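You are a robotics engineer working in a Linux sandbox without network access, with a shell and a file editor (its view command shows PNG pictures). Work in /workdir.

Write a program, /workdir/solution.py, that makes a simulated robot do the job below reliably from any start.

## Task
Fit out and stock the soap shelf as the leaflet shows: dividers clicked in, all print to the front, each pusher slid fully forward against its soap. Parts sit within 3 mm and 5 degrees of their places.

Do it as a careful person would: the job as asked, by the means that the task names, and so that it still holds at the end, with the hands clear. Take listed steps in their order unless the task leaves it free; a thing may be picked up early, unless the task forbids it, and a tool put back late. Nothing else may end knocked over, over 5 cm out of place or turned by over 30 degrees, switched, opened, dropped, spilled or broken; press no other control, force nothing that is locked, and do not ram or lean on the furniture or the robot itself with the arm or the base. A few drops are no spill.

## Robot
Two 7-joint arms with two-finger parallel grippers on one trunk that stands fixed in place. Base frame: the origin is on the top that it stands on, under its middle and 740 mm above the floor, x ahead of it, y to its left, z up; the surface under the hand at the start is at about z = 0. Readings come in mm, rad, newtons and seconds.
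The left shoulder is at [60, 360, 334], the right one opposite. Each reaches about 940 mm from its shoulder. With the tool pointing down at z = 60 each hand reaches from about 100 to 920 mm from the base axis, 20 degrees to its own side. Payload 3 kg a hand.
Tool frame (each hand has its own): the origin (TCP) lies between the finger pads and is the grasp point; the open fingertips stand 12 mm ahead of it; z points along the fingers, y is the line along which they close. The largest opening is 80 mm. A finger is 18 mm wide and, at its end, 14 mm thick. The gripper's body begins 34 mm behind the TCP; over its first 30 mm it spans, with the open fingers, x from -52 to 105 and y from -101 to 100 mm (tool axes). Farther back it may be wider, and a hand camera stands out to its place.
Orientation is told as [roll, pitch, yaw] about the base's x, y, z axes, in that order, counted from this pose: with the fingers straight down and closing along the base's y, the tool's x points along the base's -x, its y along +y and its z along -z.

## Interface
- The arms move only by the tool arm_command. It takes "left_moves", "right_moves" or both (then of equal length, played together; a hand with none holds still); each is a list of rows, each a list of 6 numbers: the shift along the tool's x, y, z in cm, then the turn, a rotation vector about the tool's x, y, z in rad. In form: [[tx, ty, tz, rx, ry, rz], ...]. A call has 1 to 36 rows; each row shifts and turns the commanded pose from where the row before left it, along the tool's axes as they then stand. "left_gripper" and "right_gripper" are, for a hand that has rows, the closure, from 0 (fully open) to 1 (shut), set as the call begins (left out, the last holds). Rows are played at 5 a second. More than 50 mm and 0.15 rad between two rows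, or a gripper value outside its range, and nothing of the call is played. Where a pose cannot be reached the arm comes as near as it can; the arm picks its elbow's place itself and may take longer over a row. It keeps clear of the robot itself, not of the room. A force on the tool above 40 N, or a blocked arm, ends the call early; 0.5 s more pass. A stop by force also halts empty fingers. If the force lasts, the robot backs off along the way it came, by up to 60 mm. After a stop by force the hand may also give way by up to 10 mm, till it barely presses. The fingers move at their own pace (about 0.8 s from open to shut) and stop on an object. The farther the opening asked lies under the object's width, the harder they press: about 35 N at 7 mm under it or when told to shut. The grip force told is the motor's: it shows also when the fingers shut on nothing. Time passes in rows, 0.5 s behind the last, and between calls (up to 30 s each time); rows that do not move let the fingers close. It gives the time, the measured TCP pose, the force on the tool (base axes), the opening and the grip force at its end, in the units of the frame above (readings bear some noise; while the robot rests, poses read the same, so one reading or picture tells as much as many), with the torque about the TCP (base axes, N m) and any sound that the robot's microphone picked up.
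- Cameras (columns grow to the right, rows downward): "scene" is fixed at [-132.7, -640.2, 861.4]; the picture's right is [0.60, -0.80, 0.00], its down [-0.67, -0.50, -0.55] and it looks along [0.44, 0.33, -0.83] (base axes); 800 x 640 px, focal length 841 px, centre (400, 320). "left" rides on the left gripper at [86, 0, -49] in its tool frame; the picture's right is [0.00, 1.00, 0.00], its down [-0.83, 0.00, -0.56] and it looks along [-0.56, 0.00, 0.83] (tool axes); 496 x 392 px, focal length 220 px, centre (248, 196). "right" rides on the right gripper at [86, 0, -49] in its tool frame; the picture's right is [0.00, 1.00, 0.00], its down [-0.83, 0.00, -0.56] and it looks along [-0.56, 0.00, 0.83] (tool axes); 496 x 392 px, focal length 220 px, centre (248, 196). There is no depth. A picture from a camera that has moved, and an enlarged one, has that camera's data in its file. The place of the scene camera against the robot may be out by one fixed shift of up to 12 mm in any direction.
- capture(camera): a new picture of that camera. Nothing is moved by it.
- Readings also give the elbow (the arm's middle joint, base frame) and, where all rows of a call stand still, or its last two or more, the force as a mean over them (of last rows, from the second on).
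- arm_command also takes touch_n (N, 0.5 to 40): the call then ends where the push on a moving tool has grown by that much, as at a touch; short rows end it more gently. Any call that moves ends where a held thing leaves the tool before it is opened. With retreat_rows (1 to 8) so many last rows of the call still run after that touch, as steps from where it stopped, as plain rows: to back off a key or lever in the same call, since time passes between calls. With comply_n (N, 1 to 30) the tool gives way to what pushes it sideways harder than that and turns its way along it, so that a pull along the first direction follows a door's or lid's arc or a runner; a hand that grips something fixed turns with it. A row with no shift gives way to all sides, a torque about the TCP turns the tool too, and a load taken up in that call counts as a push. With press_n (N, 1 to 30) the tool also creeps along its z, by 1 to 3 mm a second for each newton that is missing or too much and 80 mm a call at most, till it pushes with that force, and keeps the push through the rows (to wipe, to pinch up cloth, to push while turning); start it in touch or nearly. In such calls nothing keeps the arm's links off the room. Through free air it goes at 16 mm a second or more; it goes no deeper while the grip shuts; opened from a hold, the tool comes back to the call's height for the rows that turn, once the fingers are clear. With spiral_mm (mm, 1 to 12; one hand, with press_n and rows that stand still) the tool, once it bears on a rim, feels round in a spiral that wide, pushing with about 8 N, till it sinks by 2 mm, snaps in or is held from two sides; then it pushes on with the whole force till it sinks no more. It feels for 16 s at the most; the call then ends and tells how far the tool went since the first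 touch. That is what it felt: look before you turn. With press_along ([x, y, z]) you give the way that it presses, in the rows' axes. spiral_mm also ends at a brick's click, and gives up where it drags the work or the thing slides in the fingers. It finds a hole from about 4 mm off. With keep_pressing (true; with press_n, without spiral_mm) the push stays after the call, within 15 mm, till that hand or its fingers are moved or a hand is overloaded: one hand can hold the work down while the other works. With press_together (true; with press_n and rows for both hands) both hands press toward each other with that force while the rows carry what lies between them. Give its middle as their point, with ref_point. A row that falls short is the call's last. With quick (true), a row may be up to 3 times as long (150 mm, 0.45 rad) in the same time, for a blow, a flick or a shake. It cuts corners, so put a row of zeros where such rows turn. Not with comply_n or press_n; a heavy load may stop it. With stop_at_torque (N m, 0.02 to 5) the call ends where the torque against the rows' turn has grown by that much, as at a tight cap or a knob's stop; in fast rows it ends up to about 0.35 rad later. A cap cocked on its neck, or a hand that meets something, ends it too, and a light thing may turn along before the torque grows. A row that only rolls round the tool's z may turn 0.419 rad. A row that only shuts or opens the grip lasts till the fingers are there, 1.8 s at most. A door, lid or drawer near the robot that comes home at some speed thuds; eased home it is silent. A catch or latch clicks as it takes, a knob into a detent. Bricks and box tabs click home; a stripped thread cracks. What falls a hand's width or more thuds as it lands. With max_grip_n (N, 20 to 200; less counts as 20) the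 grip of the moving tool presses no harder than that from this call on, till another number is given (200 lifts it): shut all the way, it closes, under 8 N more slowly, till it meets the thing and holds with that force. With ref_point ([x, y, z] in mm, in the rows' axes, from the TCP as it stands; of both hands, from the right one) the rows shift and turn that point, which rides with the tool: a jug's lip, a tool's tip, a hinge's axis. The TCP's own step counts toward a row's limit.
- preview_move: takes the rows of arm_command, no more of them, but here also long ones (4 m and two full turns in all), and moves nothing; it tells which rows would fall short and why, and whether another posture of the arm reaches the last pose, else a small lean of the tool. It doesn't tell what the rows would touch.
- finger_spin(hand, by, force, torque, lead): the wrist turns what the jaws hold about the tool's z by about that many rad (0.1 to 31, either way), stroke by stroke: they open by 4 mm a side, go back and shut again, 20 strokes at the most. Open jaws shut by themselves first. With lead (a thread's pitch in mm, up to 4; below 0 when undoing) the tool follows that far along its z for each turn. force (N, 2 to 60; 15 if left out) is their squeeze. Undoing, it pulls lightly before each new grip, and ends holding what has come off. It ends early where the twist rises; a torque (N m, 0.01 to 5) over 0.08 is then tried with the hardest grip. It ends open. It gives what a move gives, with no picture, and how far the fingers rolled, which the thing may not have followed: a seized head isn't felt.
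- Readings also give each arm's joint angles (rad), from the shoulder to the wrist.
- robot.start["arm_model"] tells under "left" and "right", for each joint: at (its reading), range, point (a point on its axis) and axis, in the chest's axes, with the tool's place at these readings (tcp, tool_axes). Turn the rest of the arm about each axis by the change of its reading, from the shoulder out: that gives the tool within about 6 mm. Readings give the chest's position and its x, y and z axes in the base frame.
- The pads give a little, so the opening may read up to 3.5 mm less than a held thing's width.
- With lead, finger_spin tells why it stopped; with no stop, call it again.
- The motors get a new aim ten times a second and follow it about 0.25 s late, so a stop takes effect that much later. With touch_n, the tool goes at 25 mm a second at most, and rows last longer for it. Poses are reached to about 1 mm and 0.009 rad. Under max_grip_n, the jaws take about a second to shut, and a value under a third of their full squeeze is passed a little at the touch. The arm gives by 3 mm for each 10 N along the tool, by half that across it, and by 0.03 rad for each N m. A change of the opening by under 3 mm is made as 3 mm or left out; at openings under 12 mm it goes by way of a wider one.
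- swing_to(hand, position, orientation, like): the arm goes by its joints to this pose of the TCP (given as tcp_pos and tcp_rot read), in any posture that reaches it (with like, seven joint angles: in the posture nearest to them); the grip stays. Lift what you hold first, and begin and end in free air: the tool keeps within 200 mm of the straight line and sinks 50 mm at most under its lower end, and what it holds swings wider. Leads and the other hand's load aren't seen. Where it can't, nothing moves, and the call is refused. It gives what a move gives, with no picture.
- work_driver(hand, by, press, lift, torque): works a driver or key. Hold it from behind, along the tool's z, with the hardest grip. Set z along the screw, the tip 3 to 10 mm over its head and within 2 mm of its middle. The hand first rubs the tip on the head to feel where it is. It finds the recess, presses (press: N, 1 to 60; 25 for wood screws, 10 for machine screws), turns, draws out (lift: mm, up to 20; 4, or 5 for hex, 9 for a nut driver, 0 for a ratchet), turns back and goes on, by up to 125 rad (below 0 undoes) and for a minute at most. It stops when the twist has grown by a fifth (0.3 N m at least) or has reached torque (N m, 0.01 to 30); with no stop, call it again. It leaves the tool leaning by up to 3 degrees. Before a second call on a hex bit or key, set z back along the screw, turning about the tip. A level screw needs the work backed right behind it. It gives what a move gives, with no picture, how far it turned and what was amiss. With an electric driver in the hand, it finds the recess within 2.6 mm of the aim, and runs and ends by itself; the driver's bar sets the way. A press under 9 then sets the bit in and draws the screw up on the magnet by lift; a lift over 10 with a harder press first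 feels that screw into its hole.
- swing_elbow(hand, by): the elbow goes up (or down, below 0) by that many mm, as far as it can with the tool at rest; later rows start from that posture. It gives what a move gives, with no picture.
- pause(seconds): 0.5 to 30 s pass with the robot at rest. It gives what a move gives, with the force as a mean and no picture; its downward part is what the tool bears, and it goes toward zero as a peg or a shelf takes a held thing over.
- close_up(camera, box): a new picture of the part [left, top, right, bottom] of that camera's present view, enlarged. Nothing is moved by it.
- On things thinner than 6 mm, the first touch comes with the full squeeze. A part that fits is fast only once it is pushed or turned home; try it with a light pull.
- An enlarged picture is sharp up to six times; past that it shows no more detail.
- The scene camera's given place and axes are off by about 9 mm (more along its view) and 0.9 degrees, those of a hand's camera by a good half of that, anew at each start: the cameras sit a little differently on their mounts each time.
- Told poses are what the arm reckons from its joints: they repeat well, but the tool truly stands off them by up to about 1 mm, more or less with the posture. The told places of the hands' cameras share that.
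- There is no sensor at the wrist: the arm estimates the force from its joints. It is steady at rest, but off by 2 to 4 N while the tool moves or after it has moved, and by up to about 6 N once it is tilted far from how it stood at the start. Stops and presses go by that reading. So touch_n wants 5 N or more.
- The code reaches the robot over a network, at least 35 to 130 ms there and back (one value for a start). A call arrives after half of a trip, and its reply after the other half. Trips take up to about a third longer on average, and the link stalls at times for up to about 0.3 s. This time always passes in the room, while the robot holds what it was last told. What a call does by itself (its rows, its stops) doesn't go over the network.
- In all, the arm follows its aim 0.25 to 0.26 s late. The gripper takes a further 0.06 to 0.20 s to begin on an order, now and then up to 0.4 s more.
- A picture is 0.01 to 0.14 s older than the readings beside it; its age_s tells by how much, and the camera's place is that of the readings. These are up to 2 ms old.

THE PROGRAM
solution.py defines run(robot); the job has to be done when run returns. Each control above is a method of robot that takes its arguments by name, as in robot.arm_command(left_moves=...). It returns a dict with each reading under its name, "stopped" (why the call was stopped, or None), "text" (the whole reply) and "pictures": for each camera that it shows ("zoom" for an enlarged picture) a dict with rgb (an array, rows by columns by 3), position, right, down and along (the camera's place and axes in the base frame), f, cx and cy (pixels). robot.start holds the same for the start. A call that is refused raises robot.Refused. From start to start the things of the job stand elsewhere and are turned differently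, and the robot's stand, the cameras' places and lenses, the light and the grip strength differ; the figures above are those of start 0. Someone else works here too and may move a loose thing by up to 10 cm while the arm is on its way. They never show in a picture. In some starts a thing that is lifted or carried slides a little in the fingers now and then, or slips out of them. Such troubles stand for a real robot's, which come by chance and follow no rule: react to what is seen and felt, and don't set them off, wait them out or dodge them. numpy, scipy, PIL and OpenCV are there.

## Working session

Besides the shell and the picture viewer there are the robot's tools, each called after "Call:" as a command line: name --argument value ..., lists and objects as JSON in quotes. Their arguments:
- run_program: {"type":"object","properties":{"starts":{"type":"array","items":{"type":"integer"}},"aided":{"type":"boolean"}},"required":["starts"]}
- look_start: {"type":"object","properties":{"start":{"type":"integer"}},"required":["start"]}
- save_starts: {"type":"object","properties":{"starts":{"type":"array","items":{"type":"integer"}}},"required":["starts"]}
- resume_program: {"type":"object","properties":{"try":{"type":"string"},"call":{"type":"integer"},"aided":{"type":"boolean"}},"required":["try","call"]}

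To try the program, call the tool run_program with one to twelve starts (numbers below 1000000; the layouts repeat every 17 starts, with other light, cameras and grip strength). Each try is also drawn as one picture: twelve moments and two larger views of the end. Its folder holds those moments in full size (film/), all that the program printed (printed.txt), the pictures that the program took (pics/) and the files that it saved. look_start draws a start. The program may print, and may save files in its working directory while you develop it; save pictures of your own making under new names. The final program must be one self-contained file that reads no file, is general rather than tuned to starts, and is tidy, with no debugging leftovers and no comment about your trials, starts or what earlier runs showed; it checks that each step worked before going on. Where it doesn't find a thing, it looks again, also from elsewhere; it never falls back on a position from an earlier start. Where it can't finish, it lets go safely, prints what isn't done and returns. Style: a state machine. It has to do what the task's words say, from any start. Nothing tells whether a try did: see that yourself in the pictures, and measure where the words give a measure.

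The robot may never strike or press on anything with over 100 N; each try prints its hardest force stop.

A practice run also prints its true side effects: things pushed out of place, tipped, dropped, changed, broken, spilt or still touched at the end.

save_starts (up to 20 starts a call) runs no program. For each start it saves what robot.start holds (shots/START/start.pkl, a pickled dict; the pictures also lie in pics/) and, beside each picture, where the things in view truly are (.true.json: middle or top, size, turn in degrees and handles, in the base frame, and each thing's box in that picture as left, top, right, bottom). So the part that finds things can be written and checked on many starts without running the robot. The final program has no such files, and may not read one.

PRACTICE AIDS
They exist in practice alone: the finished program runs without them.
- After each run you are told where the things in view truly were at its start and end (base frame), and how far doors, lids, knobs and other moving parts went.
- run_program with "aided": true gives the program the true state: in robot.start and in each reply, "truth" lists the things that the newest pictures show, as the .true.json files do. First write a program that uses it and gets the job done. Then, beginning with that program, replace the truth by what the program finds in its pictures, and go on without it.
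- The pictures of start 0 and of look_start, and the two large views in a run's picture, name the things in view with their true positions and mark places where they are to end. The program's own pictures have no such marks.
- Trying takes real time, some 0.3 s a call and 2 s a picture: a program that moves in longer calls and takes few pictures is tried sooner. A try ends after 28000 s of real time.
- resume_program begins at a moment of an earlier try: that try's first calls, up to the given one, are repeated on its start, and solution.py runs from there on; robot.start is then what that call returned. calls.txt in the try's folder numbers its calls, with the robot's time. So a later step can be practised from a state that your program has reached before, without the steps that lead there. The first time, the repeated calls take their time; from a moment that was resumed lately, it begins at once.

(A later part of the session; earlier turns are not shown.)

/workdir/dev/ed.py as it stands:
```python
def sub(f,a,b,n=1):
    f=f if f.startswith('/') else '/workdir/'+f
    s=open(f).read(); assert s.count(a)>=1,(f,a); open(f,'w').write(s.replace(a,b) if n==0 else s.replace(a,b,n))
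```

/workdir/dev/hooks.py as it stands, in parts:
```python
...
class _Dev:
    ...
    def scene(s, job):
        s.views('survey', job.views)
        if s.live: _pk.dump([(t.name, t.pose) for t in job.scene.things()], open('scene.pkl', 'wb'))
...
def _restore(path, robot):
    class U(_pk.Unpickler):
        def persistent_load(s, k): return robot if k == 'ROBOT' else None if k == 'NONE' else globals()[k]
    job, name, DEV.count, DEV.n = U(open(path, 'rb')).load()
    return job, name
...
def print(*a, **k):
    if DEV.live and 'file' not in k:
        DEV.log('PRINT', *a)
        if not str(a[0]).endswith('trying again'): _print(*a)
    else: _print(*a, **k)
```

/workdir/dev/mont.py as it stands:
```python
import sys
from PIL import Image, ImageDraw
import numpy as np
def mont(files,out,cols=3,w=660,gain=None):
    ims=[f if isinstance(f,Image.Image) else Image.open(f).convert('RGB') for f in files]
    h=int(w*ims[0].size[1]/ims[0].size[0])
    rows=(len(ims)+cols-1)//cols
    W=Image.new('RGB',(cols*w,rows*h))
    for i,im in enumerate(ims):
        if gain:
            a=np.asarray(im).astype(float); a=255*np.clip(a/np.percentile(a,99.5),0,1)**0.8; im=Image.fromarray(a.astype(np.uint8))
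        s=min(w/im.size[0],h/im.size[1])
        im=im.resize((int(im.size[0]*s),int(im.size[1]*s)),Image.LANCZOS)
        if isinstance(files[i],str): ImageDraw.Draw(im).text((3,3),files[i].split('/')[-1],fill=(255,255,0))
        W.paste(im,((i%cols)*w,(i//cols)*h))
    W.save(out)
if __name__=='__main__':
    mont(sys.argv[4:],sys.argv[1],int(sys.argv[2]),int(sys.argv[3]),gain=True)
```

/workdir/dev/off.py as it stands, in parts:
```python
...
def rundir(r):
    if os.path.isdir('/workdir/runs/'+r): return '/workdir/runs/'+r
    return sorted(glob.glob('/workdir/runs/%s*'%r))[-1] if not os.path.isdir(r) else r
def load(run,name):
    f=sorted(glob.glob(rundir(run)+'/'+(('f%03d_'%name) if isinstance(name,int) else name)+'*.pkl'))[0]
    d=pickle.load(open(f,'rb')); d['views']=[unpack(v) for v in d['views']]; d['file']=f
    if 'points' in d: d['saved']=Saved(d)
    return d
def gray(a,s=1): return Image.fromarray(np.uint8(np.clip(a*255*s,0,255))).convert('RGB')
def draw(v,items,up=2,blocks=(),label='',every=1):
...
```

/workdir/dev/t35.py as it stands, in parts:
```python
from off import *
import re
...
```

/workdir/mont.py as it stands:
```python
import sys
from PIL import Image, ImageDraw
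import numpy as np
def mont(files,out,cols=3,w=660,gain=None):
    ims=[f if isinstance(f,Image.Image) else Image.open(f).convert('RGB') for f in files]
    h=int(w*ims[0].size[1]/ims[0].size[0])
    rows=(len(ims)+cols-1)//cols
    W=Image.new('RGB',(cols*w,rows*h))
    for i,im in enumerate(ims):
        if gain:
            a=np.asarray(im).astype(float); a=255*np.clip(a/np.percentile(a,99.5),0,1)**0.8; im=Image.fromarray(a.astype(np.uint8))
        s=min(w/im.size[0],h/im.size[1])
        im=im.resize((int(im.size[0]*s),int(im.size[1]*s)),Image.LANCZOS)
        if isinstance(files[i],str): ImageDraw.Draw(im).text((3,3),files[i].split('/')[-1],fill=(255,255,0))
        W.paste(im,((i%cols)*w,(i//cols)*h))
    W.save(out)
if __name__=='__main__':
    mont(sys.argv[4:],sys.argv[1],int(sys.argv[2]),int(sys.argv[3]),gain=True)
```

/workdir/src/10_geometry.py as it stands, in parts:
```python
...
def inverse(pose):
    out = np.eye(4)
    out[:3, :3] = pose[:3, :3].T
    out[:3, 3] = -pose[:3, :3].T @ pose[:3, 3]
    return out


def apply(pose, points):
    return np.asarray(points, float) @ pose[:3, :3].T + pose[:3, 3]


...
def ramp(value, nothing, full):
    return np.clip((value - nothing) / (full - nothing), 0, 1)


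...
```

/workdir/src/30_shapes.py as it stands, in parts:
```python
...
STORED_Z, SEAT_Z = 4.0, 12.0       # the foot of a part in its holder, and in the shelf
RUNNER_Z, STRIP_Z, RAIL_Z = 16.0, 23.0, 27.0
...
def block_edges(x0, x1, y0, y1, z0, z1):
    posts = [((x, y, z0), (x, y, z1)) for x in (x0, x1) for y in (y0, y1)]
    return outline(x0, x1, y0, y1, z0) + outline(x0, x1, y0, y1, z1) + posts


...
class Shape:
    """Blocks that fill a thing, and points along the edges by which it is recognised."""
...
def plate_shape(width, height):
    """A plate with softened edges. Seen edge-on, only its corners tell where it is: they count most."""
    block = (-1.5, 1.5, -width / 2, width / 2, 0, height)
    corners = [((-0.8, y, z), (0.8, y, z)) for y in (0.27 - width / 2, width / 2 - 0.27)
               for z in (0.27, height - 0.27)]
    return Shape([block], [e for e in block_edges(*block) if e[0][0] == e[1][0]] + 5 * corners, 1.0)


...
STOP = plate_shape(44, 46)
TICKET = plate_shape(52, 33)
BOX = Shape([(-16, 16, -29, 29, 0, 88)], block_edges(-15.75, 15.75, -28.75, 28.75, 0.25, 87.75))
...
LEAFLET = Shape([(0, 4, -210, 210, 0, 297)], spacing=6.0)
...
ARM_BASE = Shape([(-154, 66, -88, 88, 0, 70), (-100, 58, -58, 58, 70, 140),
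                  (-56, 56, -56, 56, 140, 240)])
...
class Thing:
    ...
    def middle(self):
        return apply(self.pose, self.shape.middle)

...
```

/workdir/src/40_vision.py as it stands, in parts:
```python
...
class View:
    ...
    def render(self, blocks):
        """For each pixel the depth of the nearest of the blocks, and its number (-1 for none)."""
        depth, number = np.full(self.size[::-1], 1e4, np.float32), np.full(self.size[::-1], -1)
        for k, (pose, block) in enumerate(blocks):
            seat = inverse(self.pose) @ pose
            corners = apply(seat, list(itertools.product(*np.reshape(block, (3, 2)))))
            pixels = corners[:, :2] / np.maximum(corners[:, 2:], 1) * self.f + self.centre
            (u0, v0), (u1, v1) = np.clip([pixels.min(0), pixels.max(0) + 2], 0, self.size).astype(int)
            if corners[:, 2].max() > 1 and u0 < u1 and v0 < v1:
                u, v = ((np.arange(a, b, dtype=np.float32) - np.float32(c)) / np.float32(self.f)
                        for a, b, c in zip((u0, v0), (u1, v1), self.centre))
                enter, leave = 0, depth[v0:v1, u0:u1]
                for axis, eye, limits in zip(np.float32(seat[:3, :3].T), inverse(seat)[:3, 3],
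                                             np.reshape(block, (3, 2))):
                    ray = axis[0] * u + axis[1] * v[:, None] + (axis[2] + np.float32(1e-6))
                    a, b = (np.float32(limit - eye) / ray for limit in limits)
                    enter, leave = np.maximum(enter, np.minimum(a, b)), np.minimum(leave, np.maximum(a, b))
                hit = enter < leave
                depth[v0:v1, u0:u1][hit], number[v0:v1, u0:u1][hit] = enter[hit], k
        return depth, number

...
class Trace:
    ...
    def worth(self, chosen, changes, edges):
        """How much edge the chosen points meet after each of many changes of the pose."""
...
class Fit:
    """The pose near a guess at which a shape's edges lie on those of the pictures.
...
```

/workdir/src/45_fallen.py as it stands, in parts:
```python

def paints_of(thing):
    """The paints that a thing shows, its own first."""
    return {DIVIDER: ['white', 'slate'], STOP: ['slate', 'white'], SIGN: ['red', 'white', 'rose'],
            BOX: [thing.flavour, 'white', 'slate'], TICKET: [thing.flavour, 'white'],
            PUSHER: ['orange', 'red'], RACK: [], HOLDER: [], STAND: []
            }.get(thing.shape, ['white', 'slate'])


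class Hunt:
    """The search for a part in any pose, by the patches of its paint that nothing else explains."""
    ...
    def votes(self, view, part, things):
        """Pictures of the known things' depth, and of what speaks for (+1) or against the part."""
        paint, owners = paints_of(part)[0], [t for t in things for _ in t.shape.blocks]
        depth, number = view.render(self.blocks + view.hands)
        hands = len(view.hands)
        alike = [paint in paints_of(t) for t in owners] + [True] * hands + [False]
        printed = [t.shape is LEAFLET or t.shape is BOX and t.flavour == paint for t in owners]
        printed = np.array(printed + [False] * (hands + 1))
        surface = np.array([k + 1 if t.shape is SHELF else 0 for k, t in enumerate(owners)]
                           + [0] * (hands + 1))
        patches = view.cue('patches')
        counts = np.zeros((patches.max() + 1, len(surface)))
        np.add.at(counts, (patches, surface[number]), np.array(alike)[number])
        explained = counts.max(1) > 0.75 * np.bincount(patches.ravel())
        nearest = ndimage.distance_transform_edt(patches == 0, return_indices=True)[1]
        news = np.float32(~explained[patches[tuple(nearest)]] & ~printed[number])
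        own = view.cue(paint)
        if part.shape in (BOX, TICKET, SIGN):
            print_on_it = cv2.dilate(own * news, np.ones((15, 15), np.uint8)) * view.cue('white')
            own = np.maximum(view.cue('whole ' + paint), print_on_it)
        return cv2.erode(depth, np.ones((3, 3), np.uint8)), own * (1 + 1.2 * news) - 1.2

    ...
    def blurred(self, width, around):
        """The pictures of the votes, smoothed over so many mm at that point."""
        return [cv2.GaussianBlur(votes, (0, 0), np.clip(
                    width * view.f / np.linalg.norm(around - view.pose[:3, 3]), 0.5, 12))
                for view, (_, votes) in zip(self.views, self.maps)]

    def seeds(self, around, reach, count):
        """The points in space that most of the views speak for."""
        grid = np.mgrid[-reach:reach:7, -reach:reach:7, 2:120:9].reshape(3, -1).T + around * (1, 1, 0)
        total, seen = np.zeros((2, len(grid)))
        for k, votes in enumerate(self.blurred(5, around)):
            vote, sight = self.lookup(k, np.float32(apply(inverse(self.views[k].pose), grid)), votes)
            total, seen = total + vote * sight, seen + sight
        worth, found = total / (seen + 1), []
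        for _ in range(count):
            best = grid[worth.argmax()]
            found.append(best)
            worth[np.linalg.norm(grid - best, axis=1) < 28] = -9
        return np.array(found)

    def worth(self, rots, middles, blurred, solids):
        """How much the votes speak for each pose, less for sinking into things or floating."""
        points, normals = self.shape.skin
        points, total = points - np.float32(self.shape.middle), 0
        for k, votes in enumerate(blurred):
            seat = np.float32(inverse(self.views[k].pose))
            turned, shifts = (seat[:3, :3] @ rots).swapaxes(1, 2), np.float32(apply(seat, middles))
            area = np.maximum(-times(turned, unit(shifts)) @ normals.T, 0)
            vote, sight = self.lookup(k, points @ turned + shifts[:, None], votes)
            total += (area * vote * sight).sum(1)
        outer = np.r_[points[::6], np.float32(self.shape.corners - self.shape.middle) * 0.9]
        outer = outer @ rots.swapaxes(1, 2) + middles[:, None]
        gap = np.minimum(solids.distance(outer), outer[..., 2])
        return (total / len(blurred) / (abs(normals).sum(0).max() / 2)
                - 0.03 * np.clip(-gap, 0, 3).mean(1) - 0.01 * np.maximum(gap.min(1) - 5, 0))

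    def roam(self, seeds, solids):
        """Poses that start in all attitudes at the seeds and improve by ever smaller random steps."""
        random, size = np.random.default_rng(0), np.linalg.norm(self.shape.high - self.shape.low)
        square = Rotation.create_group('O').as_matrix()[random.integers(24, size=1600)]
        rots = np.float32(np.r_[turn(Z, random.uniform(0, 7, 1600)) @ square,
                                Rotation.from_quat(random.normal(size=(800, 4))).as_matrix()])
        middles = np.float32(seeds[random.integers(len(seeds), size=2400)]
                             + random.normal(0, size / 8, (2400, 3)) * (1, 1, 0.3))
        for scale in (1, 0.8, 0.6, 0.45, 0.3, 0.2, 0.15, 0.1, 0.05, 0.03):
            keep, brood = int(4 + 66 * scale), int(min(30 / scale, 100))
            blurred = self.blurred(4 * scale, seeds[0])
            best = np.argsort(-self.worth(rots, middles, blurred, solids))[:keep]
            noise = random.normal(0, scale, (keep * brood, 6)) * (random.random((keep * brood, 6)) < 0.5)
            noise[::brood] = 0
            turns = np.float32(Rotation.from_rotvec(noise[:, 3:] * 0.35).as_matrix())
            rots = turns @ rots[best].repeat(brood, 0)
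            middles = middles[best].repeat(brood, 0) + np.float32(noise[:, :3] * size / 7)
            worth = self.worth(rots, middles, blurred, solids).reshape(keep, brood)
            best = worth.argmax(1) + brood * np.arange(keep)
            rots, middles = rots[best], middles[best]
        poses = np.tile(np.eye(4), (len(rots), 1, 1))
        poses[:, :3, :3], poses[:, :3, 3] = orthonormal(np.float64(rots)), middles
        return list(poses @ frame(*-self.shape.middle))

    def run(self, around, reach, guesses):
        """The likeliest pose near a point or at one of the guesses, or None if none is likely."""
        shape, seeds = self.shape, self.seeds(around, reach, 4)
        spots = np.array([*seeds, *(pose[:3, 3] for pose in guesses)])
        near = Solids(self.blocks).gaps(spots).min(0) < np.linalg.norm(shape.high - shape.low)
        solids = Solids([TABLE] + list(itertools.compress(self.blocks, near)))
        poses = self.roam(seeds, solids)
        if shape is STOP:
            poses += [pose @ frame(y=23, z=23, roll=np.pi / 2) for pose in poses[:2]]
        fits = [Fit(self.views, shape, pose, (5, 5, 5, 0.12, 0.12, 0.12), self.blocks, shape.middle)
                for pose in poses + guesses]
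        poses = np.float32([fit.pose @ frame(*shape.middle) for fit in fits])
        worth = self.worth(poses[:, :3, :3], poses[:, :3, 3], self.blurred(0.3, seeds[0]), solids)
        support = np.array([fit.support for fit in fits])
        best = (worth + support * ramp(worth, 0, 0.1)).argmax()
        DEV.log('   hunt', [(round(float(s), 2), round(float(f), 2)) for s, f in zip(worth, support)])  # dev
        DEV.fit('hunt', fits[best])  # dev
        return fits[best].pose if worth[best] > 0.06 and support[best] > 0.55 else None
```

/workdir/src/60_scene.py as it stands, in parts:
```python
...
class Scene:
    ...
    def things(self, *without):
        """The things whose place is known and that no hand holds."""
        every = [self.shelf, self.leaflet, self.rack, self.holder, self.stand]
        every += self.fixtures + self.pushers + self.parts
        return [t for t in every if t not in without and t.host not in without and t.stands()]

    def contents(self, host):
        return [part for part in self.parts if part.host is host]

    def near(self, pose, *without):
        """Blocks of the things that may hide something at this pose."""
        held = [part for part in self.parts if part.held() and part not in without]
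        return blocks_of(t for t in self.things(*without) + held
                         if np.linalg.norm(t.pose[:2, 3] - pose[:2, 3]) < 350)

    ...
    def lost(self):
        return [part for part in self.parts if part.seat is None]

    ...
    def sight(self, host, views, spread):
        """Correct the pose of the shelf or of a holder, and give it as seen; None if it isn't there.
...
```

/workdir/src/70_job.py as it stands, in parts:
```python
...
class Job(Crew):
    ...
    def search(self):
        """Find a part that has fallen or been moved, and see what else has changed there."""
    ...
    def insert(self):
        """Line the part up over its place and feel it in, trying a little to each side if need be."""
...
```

View /workdir/v/a.png

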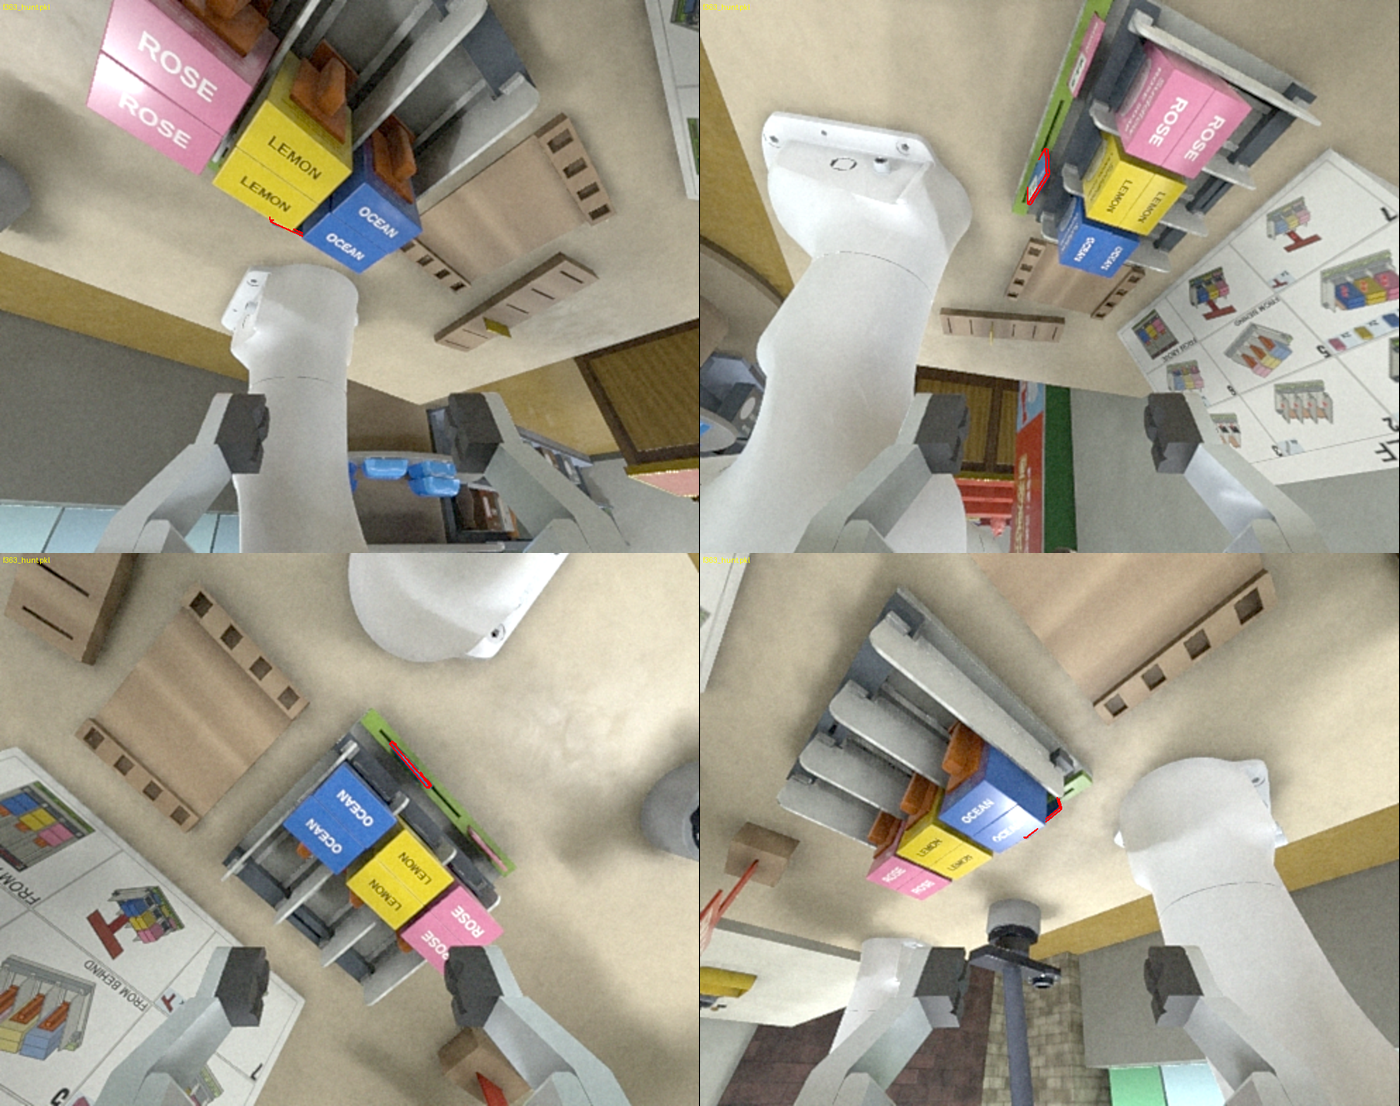

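```bash
cd /workdir/dev; cat snap.py; cat > t36.py <<'EOF'
from off import *
run=sys.argv[1]; job,_=_restore(glob.glob(rundir(run)+'/s%s_*search.pkl'%sys.argv[2])[0] if 0 else rundir(run)+'/s%s_search.pkl'%sys.argv[2],None)
part=job.scene.lost()[0]; at=apply(part.last_seen[0],part.shape.middle); print(part.name,at); ims=[]
for name in sys.argv[3:]:
    vs=load(run,'v_round'+name)['views']; t=time.time()
    h=Hunt(vs,part,job.scene.things(part)); print(h.seeds(at,230,4).round().tolist())
    pose=h.run(at,230,part.last_seen); print(name,len(vs),None if pose is None else apply(pose,part.shape.middle),time.time()-t)
    ims+=[draw(v,[(part.shape,pose)] if pose is not None else [],1,h.blocks) for v in vs]+[gray((m[1]+1.2)/2.2) for m in h.maps]
mont(ims,'/workdir/v/a.png',4,450)
EOF
sed -i 's/^from off import \*$/from off import *\nimport off; _restore=off._restore/' t36.py; python3 t36.py 030_start6 2241 2260
```

```text
from fake import *
def snap(run,name):
    f=sorted(glob.glob(rundir(run)+'/s*%s*.pkl'%name))[-1]; lay=int(rundir(run).split('start')[-1])%17
    r=Fake(lay); job,st=_restore(f,r) if '_restore' in globals() else sys.modules['off']._restore(f,r)
    r.ch={a.side:a.chain for a in job.arms}
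    for a in job.arms: r.q[a.side]=a.q.copy(); r.w[a.side]=a.width
    return jobTraceback (most recent call last):
  File "/workdir/dev/t36.py", line 3, in <module>
    run=sys.argv[1]; job,_=_restore(glob.glob(rundir(run)+'/s%s_*search.pkl'%sys.argv[2])[0] if 0 else rundir(run)+'/s%s_search.pkl'%sys.argv[2],None)
                           ~~~~~~~~^^^^^^^^^^^^^^^^^^^^^^^^^^^^^^^^^^^^^^^^^^^^^^^^^^^^^^^^^^^^^^^^^^^^^^^^^^^^^^^^^^^^^^^^^^^^^^^^^^^^^^^^^^^^^^^^^^^
  File "/workdir/dev/hooks.py", line 108, in _restore
    job, name, DEV.count, DEV.n = U(open(path, 'rb')).load()
                                  ~~~~~~~~~~~~~~~~~~~~~~~~^^
AttributeError: Can't get attribute 'Refused' on <module '__main__' from '/workdir/dev/t36.py'>
```

View /workdir/v/a.png

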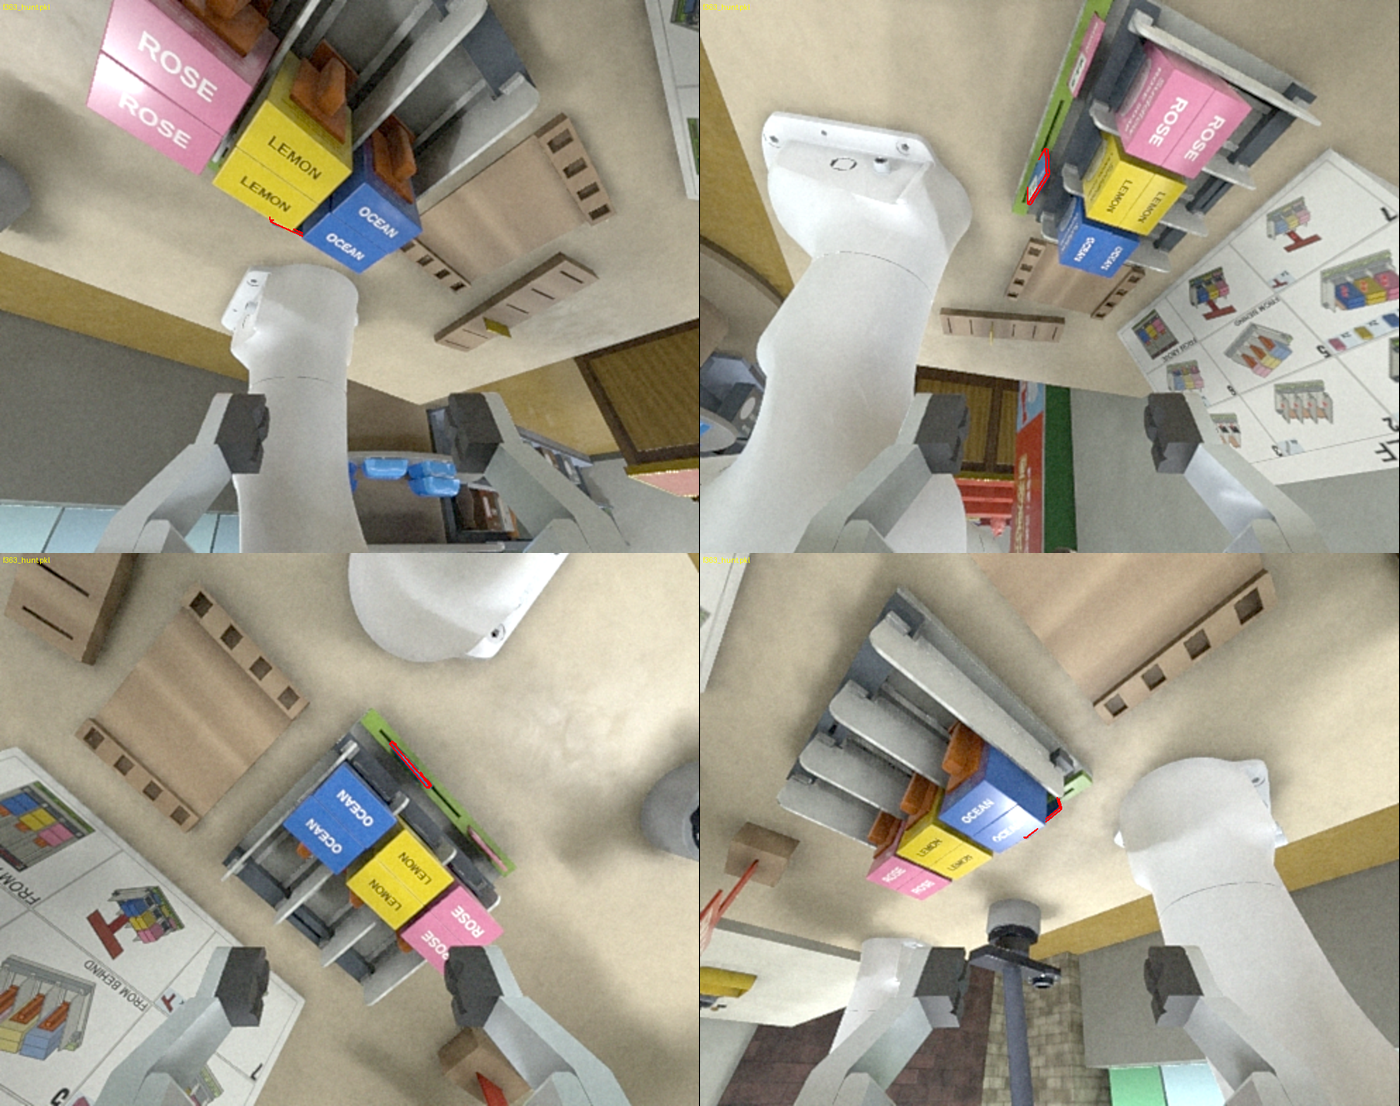

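```bash
cd /workdir/dev; cat >> off.py <<'EOF'
import __main__
class Refused(Exception): pass
__main__.Refused=Refused
def job_at(run,name): return _restore(sorted(glob.glob(rundir(run)+'/s*%s*.pkl'%name))[-1],None)[0]
EOF
cat > t36.py <<'EOF'
from off import *
run=sys.argv[1]; job=job_at(run,sys.argv[2]+'_search')
part=job.scene.lost()[0]; at=apply(part.last_seen[0],part.shape.middle); print(part.name,at); ims=[]
for name in sys.argv[3:]:
    vs=load(run,'v_round'+name)['views']; t=time.time()
    h=Hunt(vs,part,job.scene.things(part)); print(h.seeds(at,230,4).round().tolist())
    pose=h.run(at,230,part.last_seen); print(name,len(vs),None if pose is None else apply(pose,part.shape.middle),time.time()-t)
    ims+=[draw(v,[(part.shape,pose)] if pose is not None else [],1,h.blocks) for v in vs]+[gray((m[1]+1.2)/2.2) for m in h.maps]
mont(ims,'/workdir/v/a.png',4,450)
EOF
python3 t36.py 030_start6 2241 2260
```

```text
ocean ticket [ 183.41 -242.55   93.14]
[[205.0, -270.0, 11.0], [191.0, -242.0, 38.0], [-47.0, -473.0, 2.0], [-47.0, -473.0, 38.0]]
   hunt [(0.0, 0.0), (0.0, 0.0), (0.0, 0.33), (0.0, 0.0), (0.0, 0.0), (-0.78, 0.45), (-0.18, 0.23)]
   fit 359 hunt sup 0.00 n 0 d [0. 0. 0.] [0. 0. 0.]
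2260 4 None 0.9454817771911621
```

View /workdir/v/a.png

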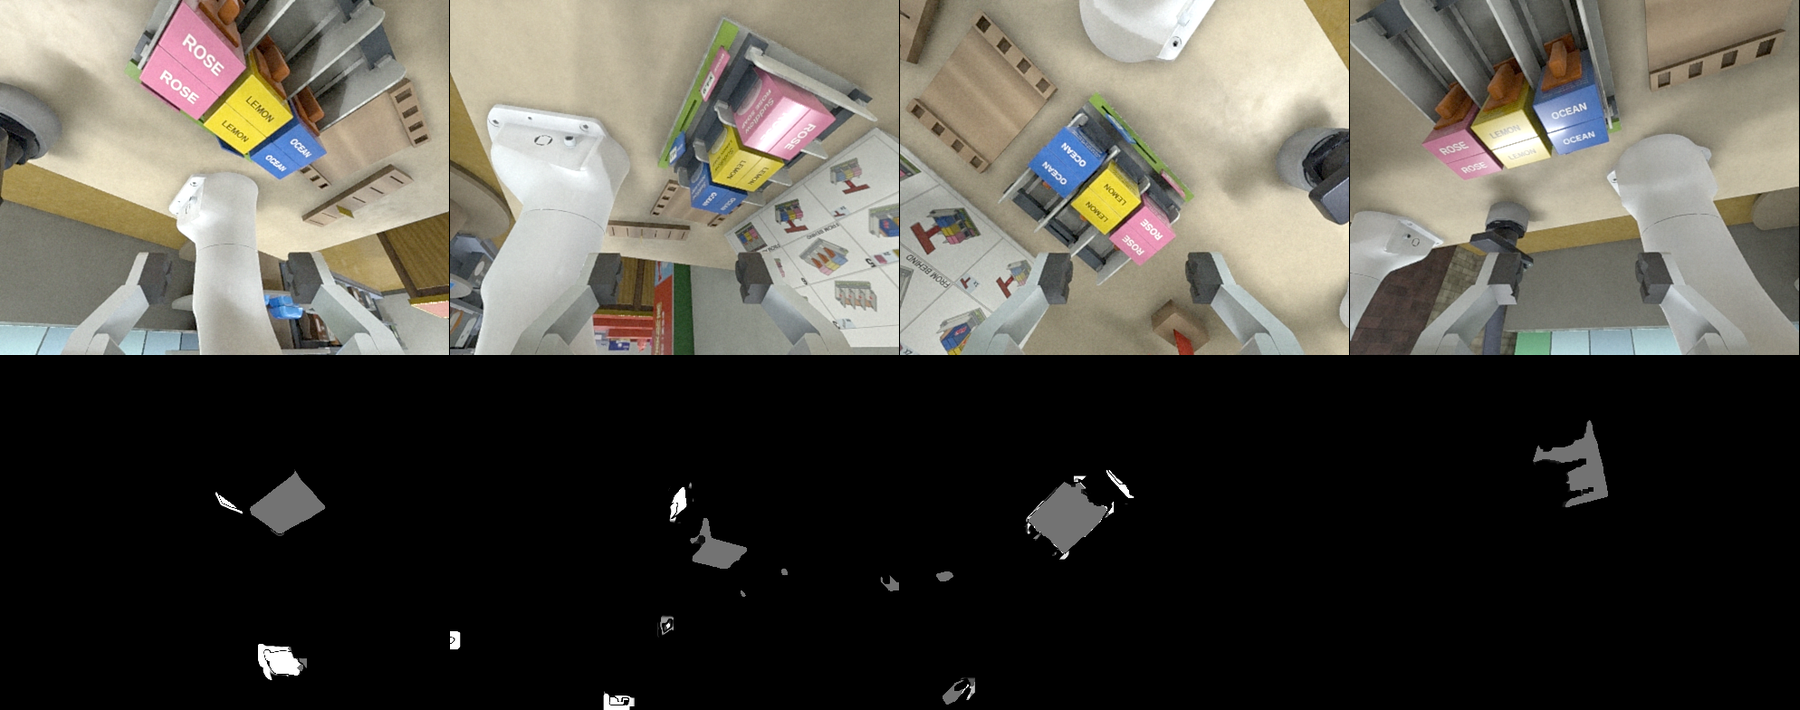

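```bash
cd /workdir; cat dev/ed.py; python3 - <<'EOF'
import sys; sys.path.insert(0,'dev')
from ed import sub
f='src/45_fallen.py'
sub(f,"worth, found = total / (seen + 1), []","worth, found = (total + AGAINST) / (seen + 1), []")
sub(f,"own * (1 + 1.2 * news) - 1.2","own * (1 - AGAINST * news) + AGAINST")
sub(f,"\n\ndef paints_of(thing):","\n\nAGAINST = -1.2                     # the vote of a pixel that does not look like the part\n\n\ndef paints_of(thing):")
sub(f,'''less for sinking into things or floating."""
        points, normals = self.shape.skin
        points, total = points - np.float32(self.shape.middle), 0
''','''less for hiding, sinking in or floating."""
        points, normals = self.shape.skin
        points, total, shown = points - np.float32(self.shape.middle), 0, 0
        normals = normals / (len(blurred) * abs(normals).sum(0).max() / 2)
''')
sub(f,"            total += (area * vote * sight).sum(1)\n","            total, shown = total + (area * vote * sight).sum(1), shown + (area * sight).sum(1)\n")
sub(f,'''        return (total / len(blurred) / (abs(normals).sum(0).max() / 2)
''','''        return (total - 0.3 * ramp(shown, 0.1, 0)
''')
sub(f,'''    def roam(self, seeds, solids):
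        """Poses that start in all attitudes at the seeds and improve by ever smaller random steps."""''','''    def roam(self, seed, solids):
        """Poses that start in all attitudes at a seed and improve by ever smaller random steps."""''')
sub(f,'''np.float32(seeds[random.integers(len(seeds), size=2400)]
                             + random.normal(0, size / 8, (2400, 3)) * (1, 1, 0.3))''','''np.float32(seed + random.normal(0, size / 8, (2400, 3)) * (1, 1, 0.3))''')
sub(f,"int(4 + 66 * scale), int(min(30 / scale, 100))\n            blurred = self.blurred(4 * scale, seeds[0])","int(3 + 40 * scale), int(min(30 / scale, 100))\n            blurred = self.blurred(4 * scale, seed)")
sub(f,"        poses = self.roam(seeds, solids)\n","        poses = [pose for seed in seeds for pose in self.roam(seed, solids)[:2]]\n")
sub(f,"for pose in poses[:2]]","for pose in poses[::2]]")
sub(f,"return fits[best].pose if worth[best] > 0.06 and support[best] > 0.55 else None","return fits[best].pose if worth[best] > 0.02 and support[best] + worth[best] > 0.65 else None")
f='src/40_vision.py'
sub(f,"ray = axis[0] * u + axis[1] * v[:, None] + (axis[2] + np.float32(1e-6))\n","ray = axis[0] * u + axis[1] * v[:, None] + axis[2]\n                    ray[ray == 0] = 1e-6\n")
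sub('src/30_shapes.py','''    block = (-1.5, 1.5, -width / 2, width / 2, 0, height)
    corners = [((-0.8, y, z), (0.8, y, z)) for y in (0.27 - width / 2, width / 2 - 0.27)
               for z in (0.27, height - 0.27)]
    return Shape([block], [e for e in block_edges(*block) if e[0][0] == e[1][0]] + 5 * corners, 1.0)''','''    side, ends = width / 2 - 0.3, (0.3, height - 0.3)
    rims = [edge for edge in block_edges(-1.5, 1.5, -side, side, *ends) if edge[0][0] == edge[1][0]]
    corners = [((-0.8, y, z), (0.8, y, z)) for y in (-side, side) for z in ends]
    return Shape([(-1.5, 1.5, -width / 2, width / 2, 0, height)], rims + 5 * corners, 1.0)''')
EOF
cd dev; export OMP_NUM_THREADS=1 OPENBLAS_NUM_THREADS=1; python3 t36.py 030_start6 2241 2260 2306 2321 2336 2376 2394 2409 | grep -v -e '^\[\[' -e ' fit ' | cut -c1-200; ls ../runs | grep 023;  for r in $(ls ../runs | grep 023); do python3 t24.py $r 2>&1 | grep -v -e hunt | cut -c1-120; done
```

```text
def sub(f,a,b,n=1):
    f=f if f.startswith('/') else '/workdir/'+f
    s=open(f).read(); assert s.count(a)>=1,(f,a); open(f,'w').write(s.replace(a,b) if n==0 else s.replace(a,b,n))
ocean ticket [ 183.41 -242.55   93.14]
   hunt [(0.07, 0.74), (0.07, 0.75), (0.05, 0.68), (0.04, 0.63), (-0.09, 0.64), (-0.09, 0.62), (-0.08, 0.53), (-0.07, 0.65), (-0.79, 0.44), (-0.17, 0.23)]
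2260 4 [ 187.51 -249.43   37.46] 2.196486234664917
   hunt [(0.2, 0.48), (0.19, 0.6), (0.11, 0.85), (0.16, 0.47), (0.18, 0.48), (0.18, 0.6), (0.04, 0.7), (0.01, 0.47), (-0.55, 0.0), (-0.3, 0.0)]
2306 4 [  81.43 -433.45  117.85] 1.337106466293335
   hunt [(0.19, 0.59), (0.2, 0.54), (0.01, 0.58), (0.01, 0.57), (0.01, 0.75), (-0.01, 0.78), (0.03, 0.41), (0.04, 0.41), (-0.55, 0.0), (-0.3, 0.0)]
2321 4 [  64.07 -439.08  126.81] 1.3925423622131348
   hunt [(0.21, 0.35), (0.18, 0.44), (0.2, 0.59), (0.18, 0.55), (0.19, 0.52), (0.17, 0.57), (0.0, 0.34), (-0.04, 0.74), (-0.55, 0.0), (-0.3, 0.0)]
2336 4 [  62.18 -436.11  125.66] 1.309770107269287
   hunt [(0.05, 0.8), (0.07, 0.74), (-0.07, 0.56), (-0.22, 0.59), (-0.07, 0.67), (-0.08, 0.79), (0.05, 0.83), (0.05, 0.86), (-0.73, 0.37), (-0.23, 0.4)]
2376 4 [ 187.82 -248.99   35.02] 2.3857686519622803
   hunt [(0.2, 0.55), (0.15, 0.65), (0.1, 0.56), (0.16, 0.54), (-0.0, 0.46), (0.01, 0.54), (-0.03, 0.41), (-0.03, 0.41), (-0.55, 0.0), (-0.3, 0.0)]
2394 4 [  66.71 -434.33  135.49] 1.3589704036712646
   hunt [(0.19, 0.5), (0.19, 0.48), (0.17, 0.35), (0.18, 0.42), (0.05, 0.57), (-0.03, 0.51), (-0.01, 0.57), (-0.01, 0.42), (-0.55, 0.0), (-0.3, 0.0)]
2409 4 [  56.36 -440.97  125.96] 1.3112106323242188
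023_start2
00 lemon_soap 0.2s 2.4s score 0.00 sup 0.94 err [-0.01 -0.03  1.05] tilt 180 0
01 divider 0.1s 3.6s score 0.00 sup 0.94 err [-0.56  0.1   1.09] tilt 0 0
02 ocean_ticket 0.1s 1.4s score 0.00 sup 0.97 err [ 0.93 -0.53  2.2 ] tilt 88 90
03 rose_ticket 0.2s 1.9s score 0.00 sup 0.87 err [-1.03  0.24  0.34] tilt 179 0
04 divider 0.1s 3.5s score 0.00 sup 0.93 err [-0.59  0.7   0.86] tilt 96 96
05 front_stop 0.1s 2.0s score 0.00 sup 0.95 err [ 1.5   0.46 -0.4 ] tilt 89 88
06 rose_soap 0.1s 2.0s score 0.00 sup 0.92 err [-0.29  0.08  0.97] tilt 180 0
07 ocean_soap 0.2s 2.6s score 0.00 sup 0.93 err [-0.37  0.27  1.08] tilt 91 90
08 rose_soap 0.2s 2.2s score 0.00 sup 0.97 err [-0.41  0.12  0.85] tilt 0 0
09 ocean_soap 0.1s 2.6s score 0.00 sup 0.98 err [ 0.43 -0.38  1.21] tilt 86 94
10 lemon_ticket 0.1s 1.2s score 0.00 sup 0.93 err [ 0.06 -0.32 -0.62] tilt 90 89
11 front_stop 0.2s 2.3s score 0.00 sup 0.83 err [-0.01  0.11  1.02] tilt 154 28
12 front_stop 0.2s 1.8s score 0.00 sup 0.89 err [ 0.22 -0.09 -0.52] tilt 179 0
13 sign 0.2s 2.9s score 0.00 sup 0.87 err [1.81 0.72 0.01] tilt 115 115
```

```bash
cd /workdir; python3 - <<'EOF'
import sys; sys.path.insert(0,'dev')
from ed import sub
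f='src/45_fallen.py'
sub(f,"printed = [t.shape is LEAFLET or t.shape is BOX and t.flavour == paint for t in owners]","printed = [t.shape in (LEAFLET, ARM_BASE) or (t.shape, t.flavour) == (BOX, paint) for t in owners]")
sub(f,"worth[best] > 0.02 and support[best] + worth[best] > 0.65","worth[best] > 0.02 and support[best] > 0.65 - worth[best] / 5")
sub(f,"best = (worth + support * ramp(worth, 0, 0.1)).argmax()","best = (worth + support * ramp(worth, 0, 0.05)).argmax()")
EOF
cd dev; python3 t36.py 030_start6 2241 2260 2306 2321 2336 2376 2394 2409 | grep -v -e '^\[\[' -e ' fit ' -e hunt | cut -c1-200
cat > t37.py <<'EOF'
from off import *
for run in sys.argv[1:]:
    job=job_at(run,'finish'); sc=job.scene; name=sorted(glob.glob(rundir(run)+'/v_round*'))[-1]; vs=load(run,os.path.basename(name)[:-4])['views']
    T=pickle.load(open(rundir(run)+'/end_truth.pkl','rb')); pose=sc.sight(sc.shelf,vs,(3,3,1.5,.003,.003,.01)); o=[]
    for part in sc.contents(sc.shelf):
        if part.shape in (STOP,TICKET):
            rim=(STRIP_Z if part.shape is TICKET else RAIL_Z)-SEAT_Z-3
            f=Fit(vs,part.shape,pose@part.seat,(.7,1.5,1,0.01,.2,0.02),sc.near(part.pose,part),(0,0,rim))
            top=apply(inverse(pose@part.seat)@f.pose,(0,0,part.shape.height))[0]
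            t=min([t for t in T if 'centre' in t],key=lambda t:np.linalg.norm(t['centre']-part.middle()))
            o.append('%s top %+.1f lean %+.1f sup %.2f true %d'%(part.name[:5],top,np.degrees(f.change[4]),f.support,t['tilt']))
    print(run,len(vs)); print('\n'.join(o))
EOF
python3 t37.py 030_start16 030_start13 030_start3
```

```text
ocean ticket [ 183.41 -242.55   93.14]
2260 4 [ 187.51 -249.43   37.46] 2.330023765563965
2306 4 None 1.4293243885040283
2321 4 None 1.384294033050537
2336 4 None 1.5720767974853516
2376 4 [ 186.69 -247.71   35.93] 2.9329307079315186
2394 4 None 1.76784348487854
2409 4 None 1.671781063079834
   fit 198 shelf sup 0.85 n 1806 d [ 0.1   0.06 -1.07] [ 0.2 -0.4  0.8]
030_start16 4
front top +0.8 lean +1.5 sup 0.92 true 0
front top -0.4 lean -0.7 sup 0.84 true 0
front top -1.6 lean -2.6 sup 0.77 true 2
ocean top +3.6 lean +8.3 sup 0.83 true 8
rose  top +3.7 lean +8.7 sup 0.93 true 8
lemon top +3.2 lean +7.4 sup 0.85 true 7
   fit 216 shelf sup 0.87 n 1736 d [ 0.03  0.   -1.3 ] [ 0.2 -0.5  0. ]
030_start13 4
front top +0.1 lean +0.2 sup 0.87 true 0
front top +3.7 lean +6.3 sup 0.70 true 0
front top +3.9 lean +6.5 sup 0.63 true 0
ocean top +2.7 lean +5.9 sup 0.89 true 4
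rose  top +2.2 lean +4.9 sup 0.81 true 3
lemon top +1.9 lean +4.9 sup 0.75 true 2
   fit 210 shelf sup 0.84 n 1823 d [-0.01 -0.11 -2.13] [ 0.2  0.8 -0.6]
030_start3 4
front top +5.9 lean +9.9 sup 0.92 true 5
front top +0.9 lean +1.7 sup 0.82 true 0
front top +4.7 lean +7.8 sup 0.67 true 3
ocean top -0.6 lean -1.2 sup 0.95 true 0
rose  top -0.4 lean -0.8 sup 0.91 true 0
lemon top +1.1 lean +2.5 sup 0.74 true 4
```

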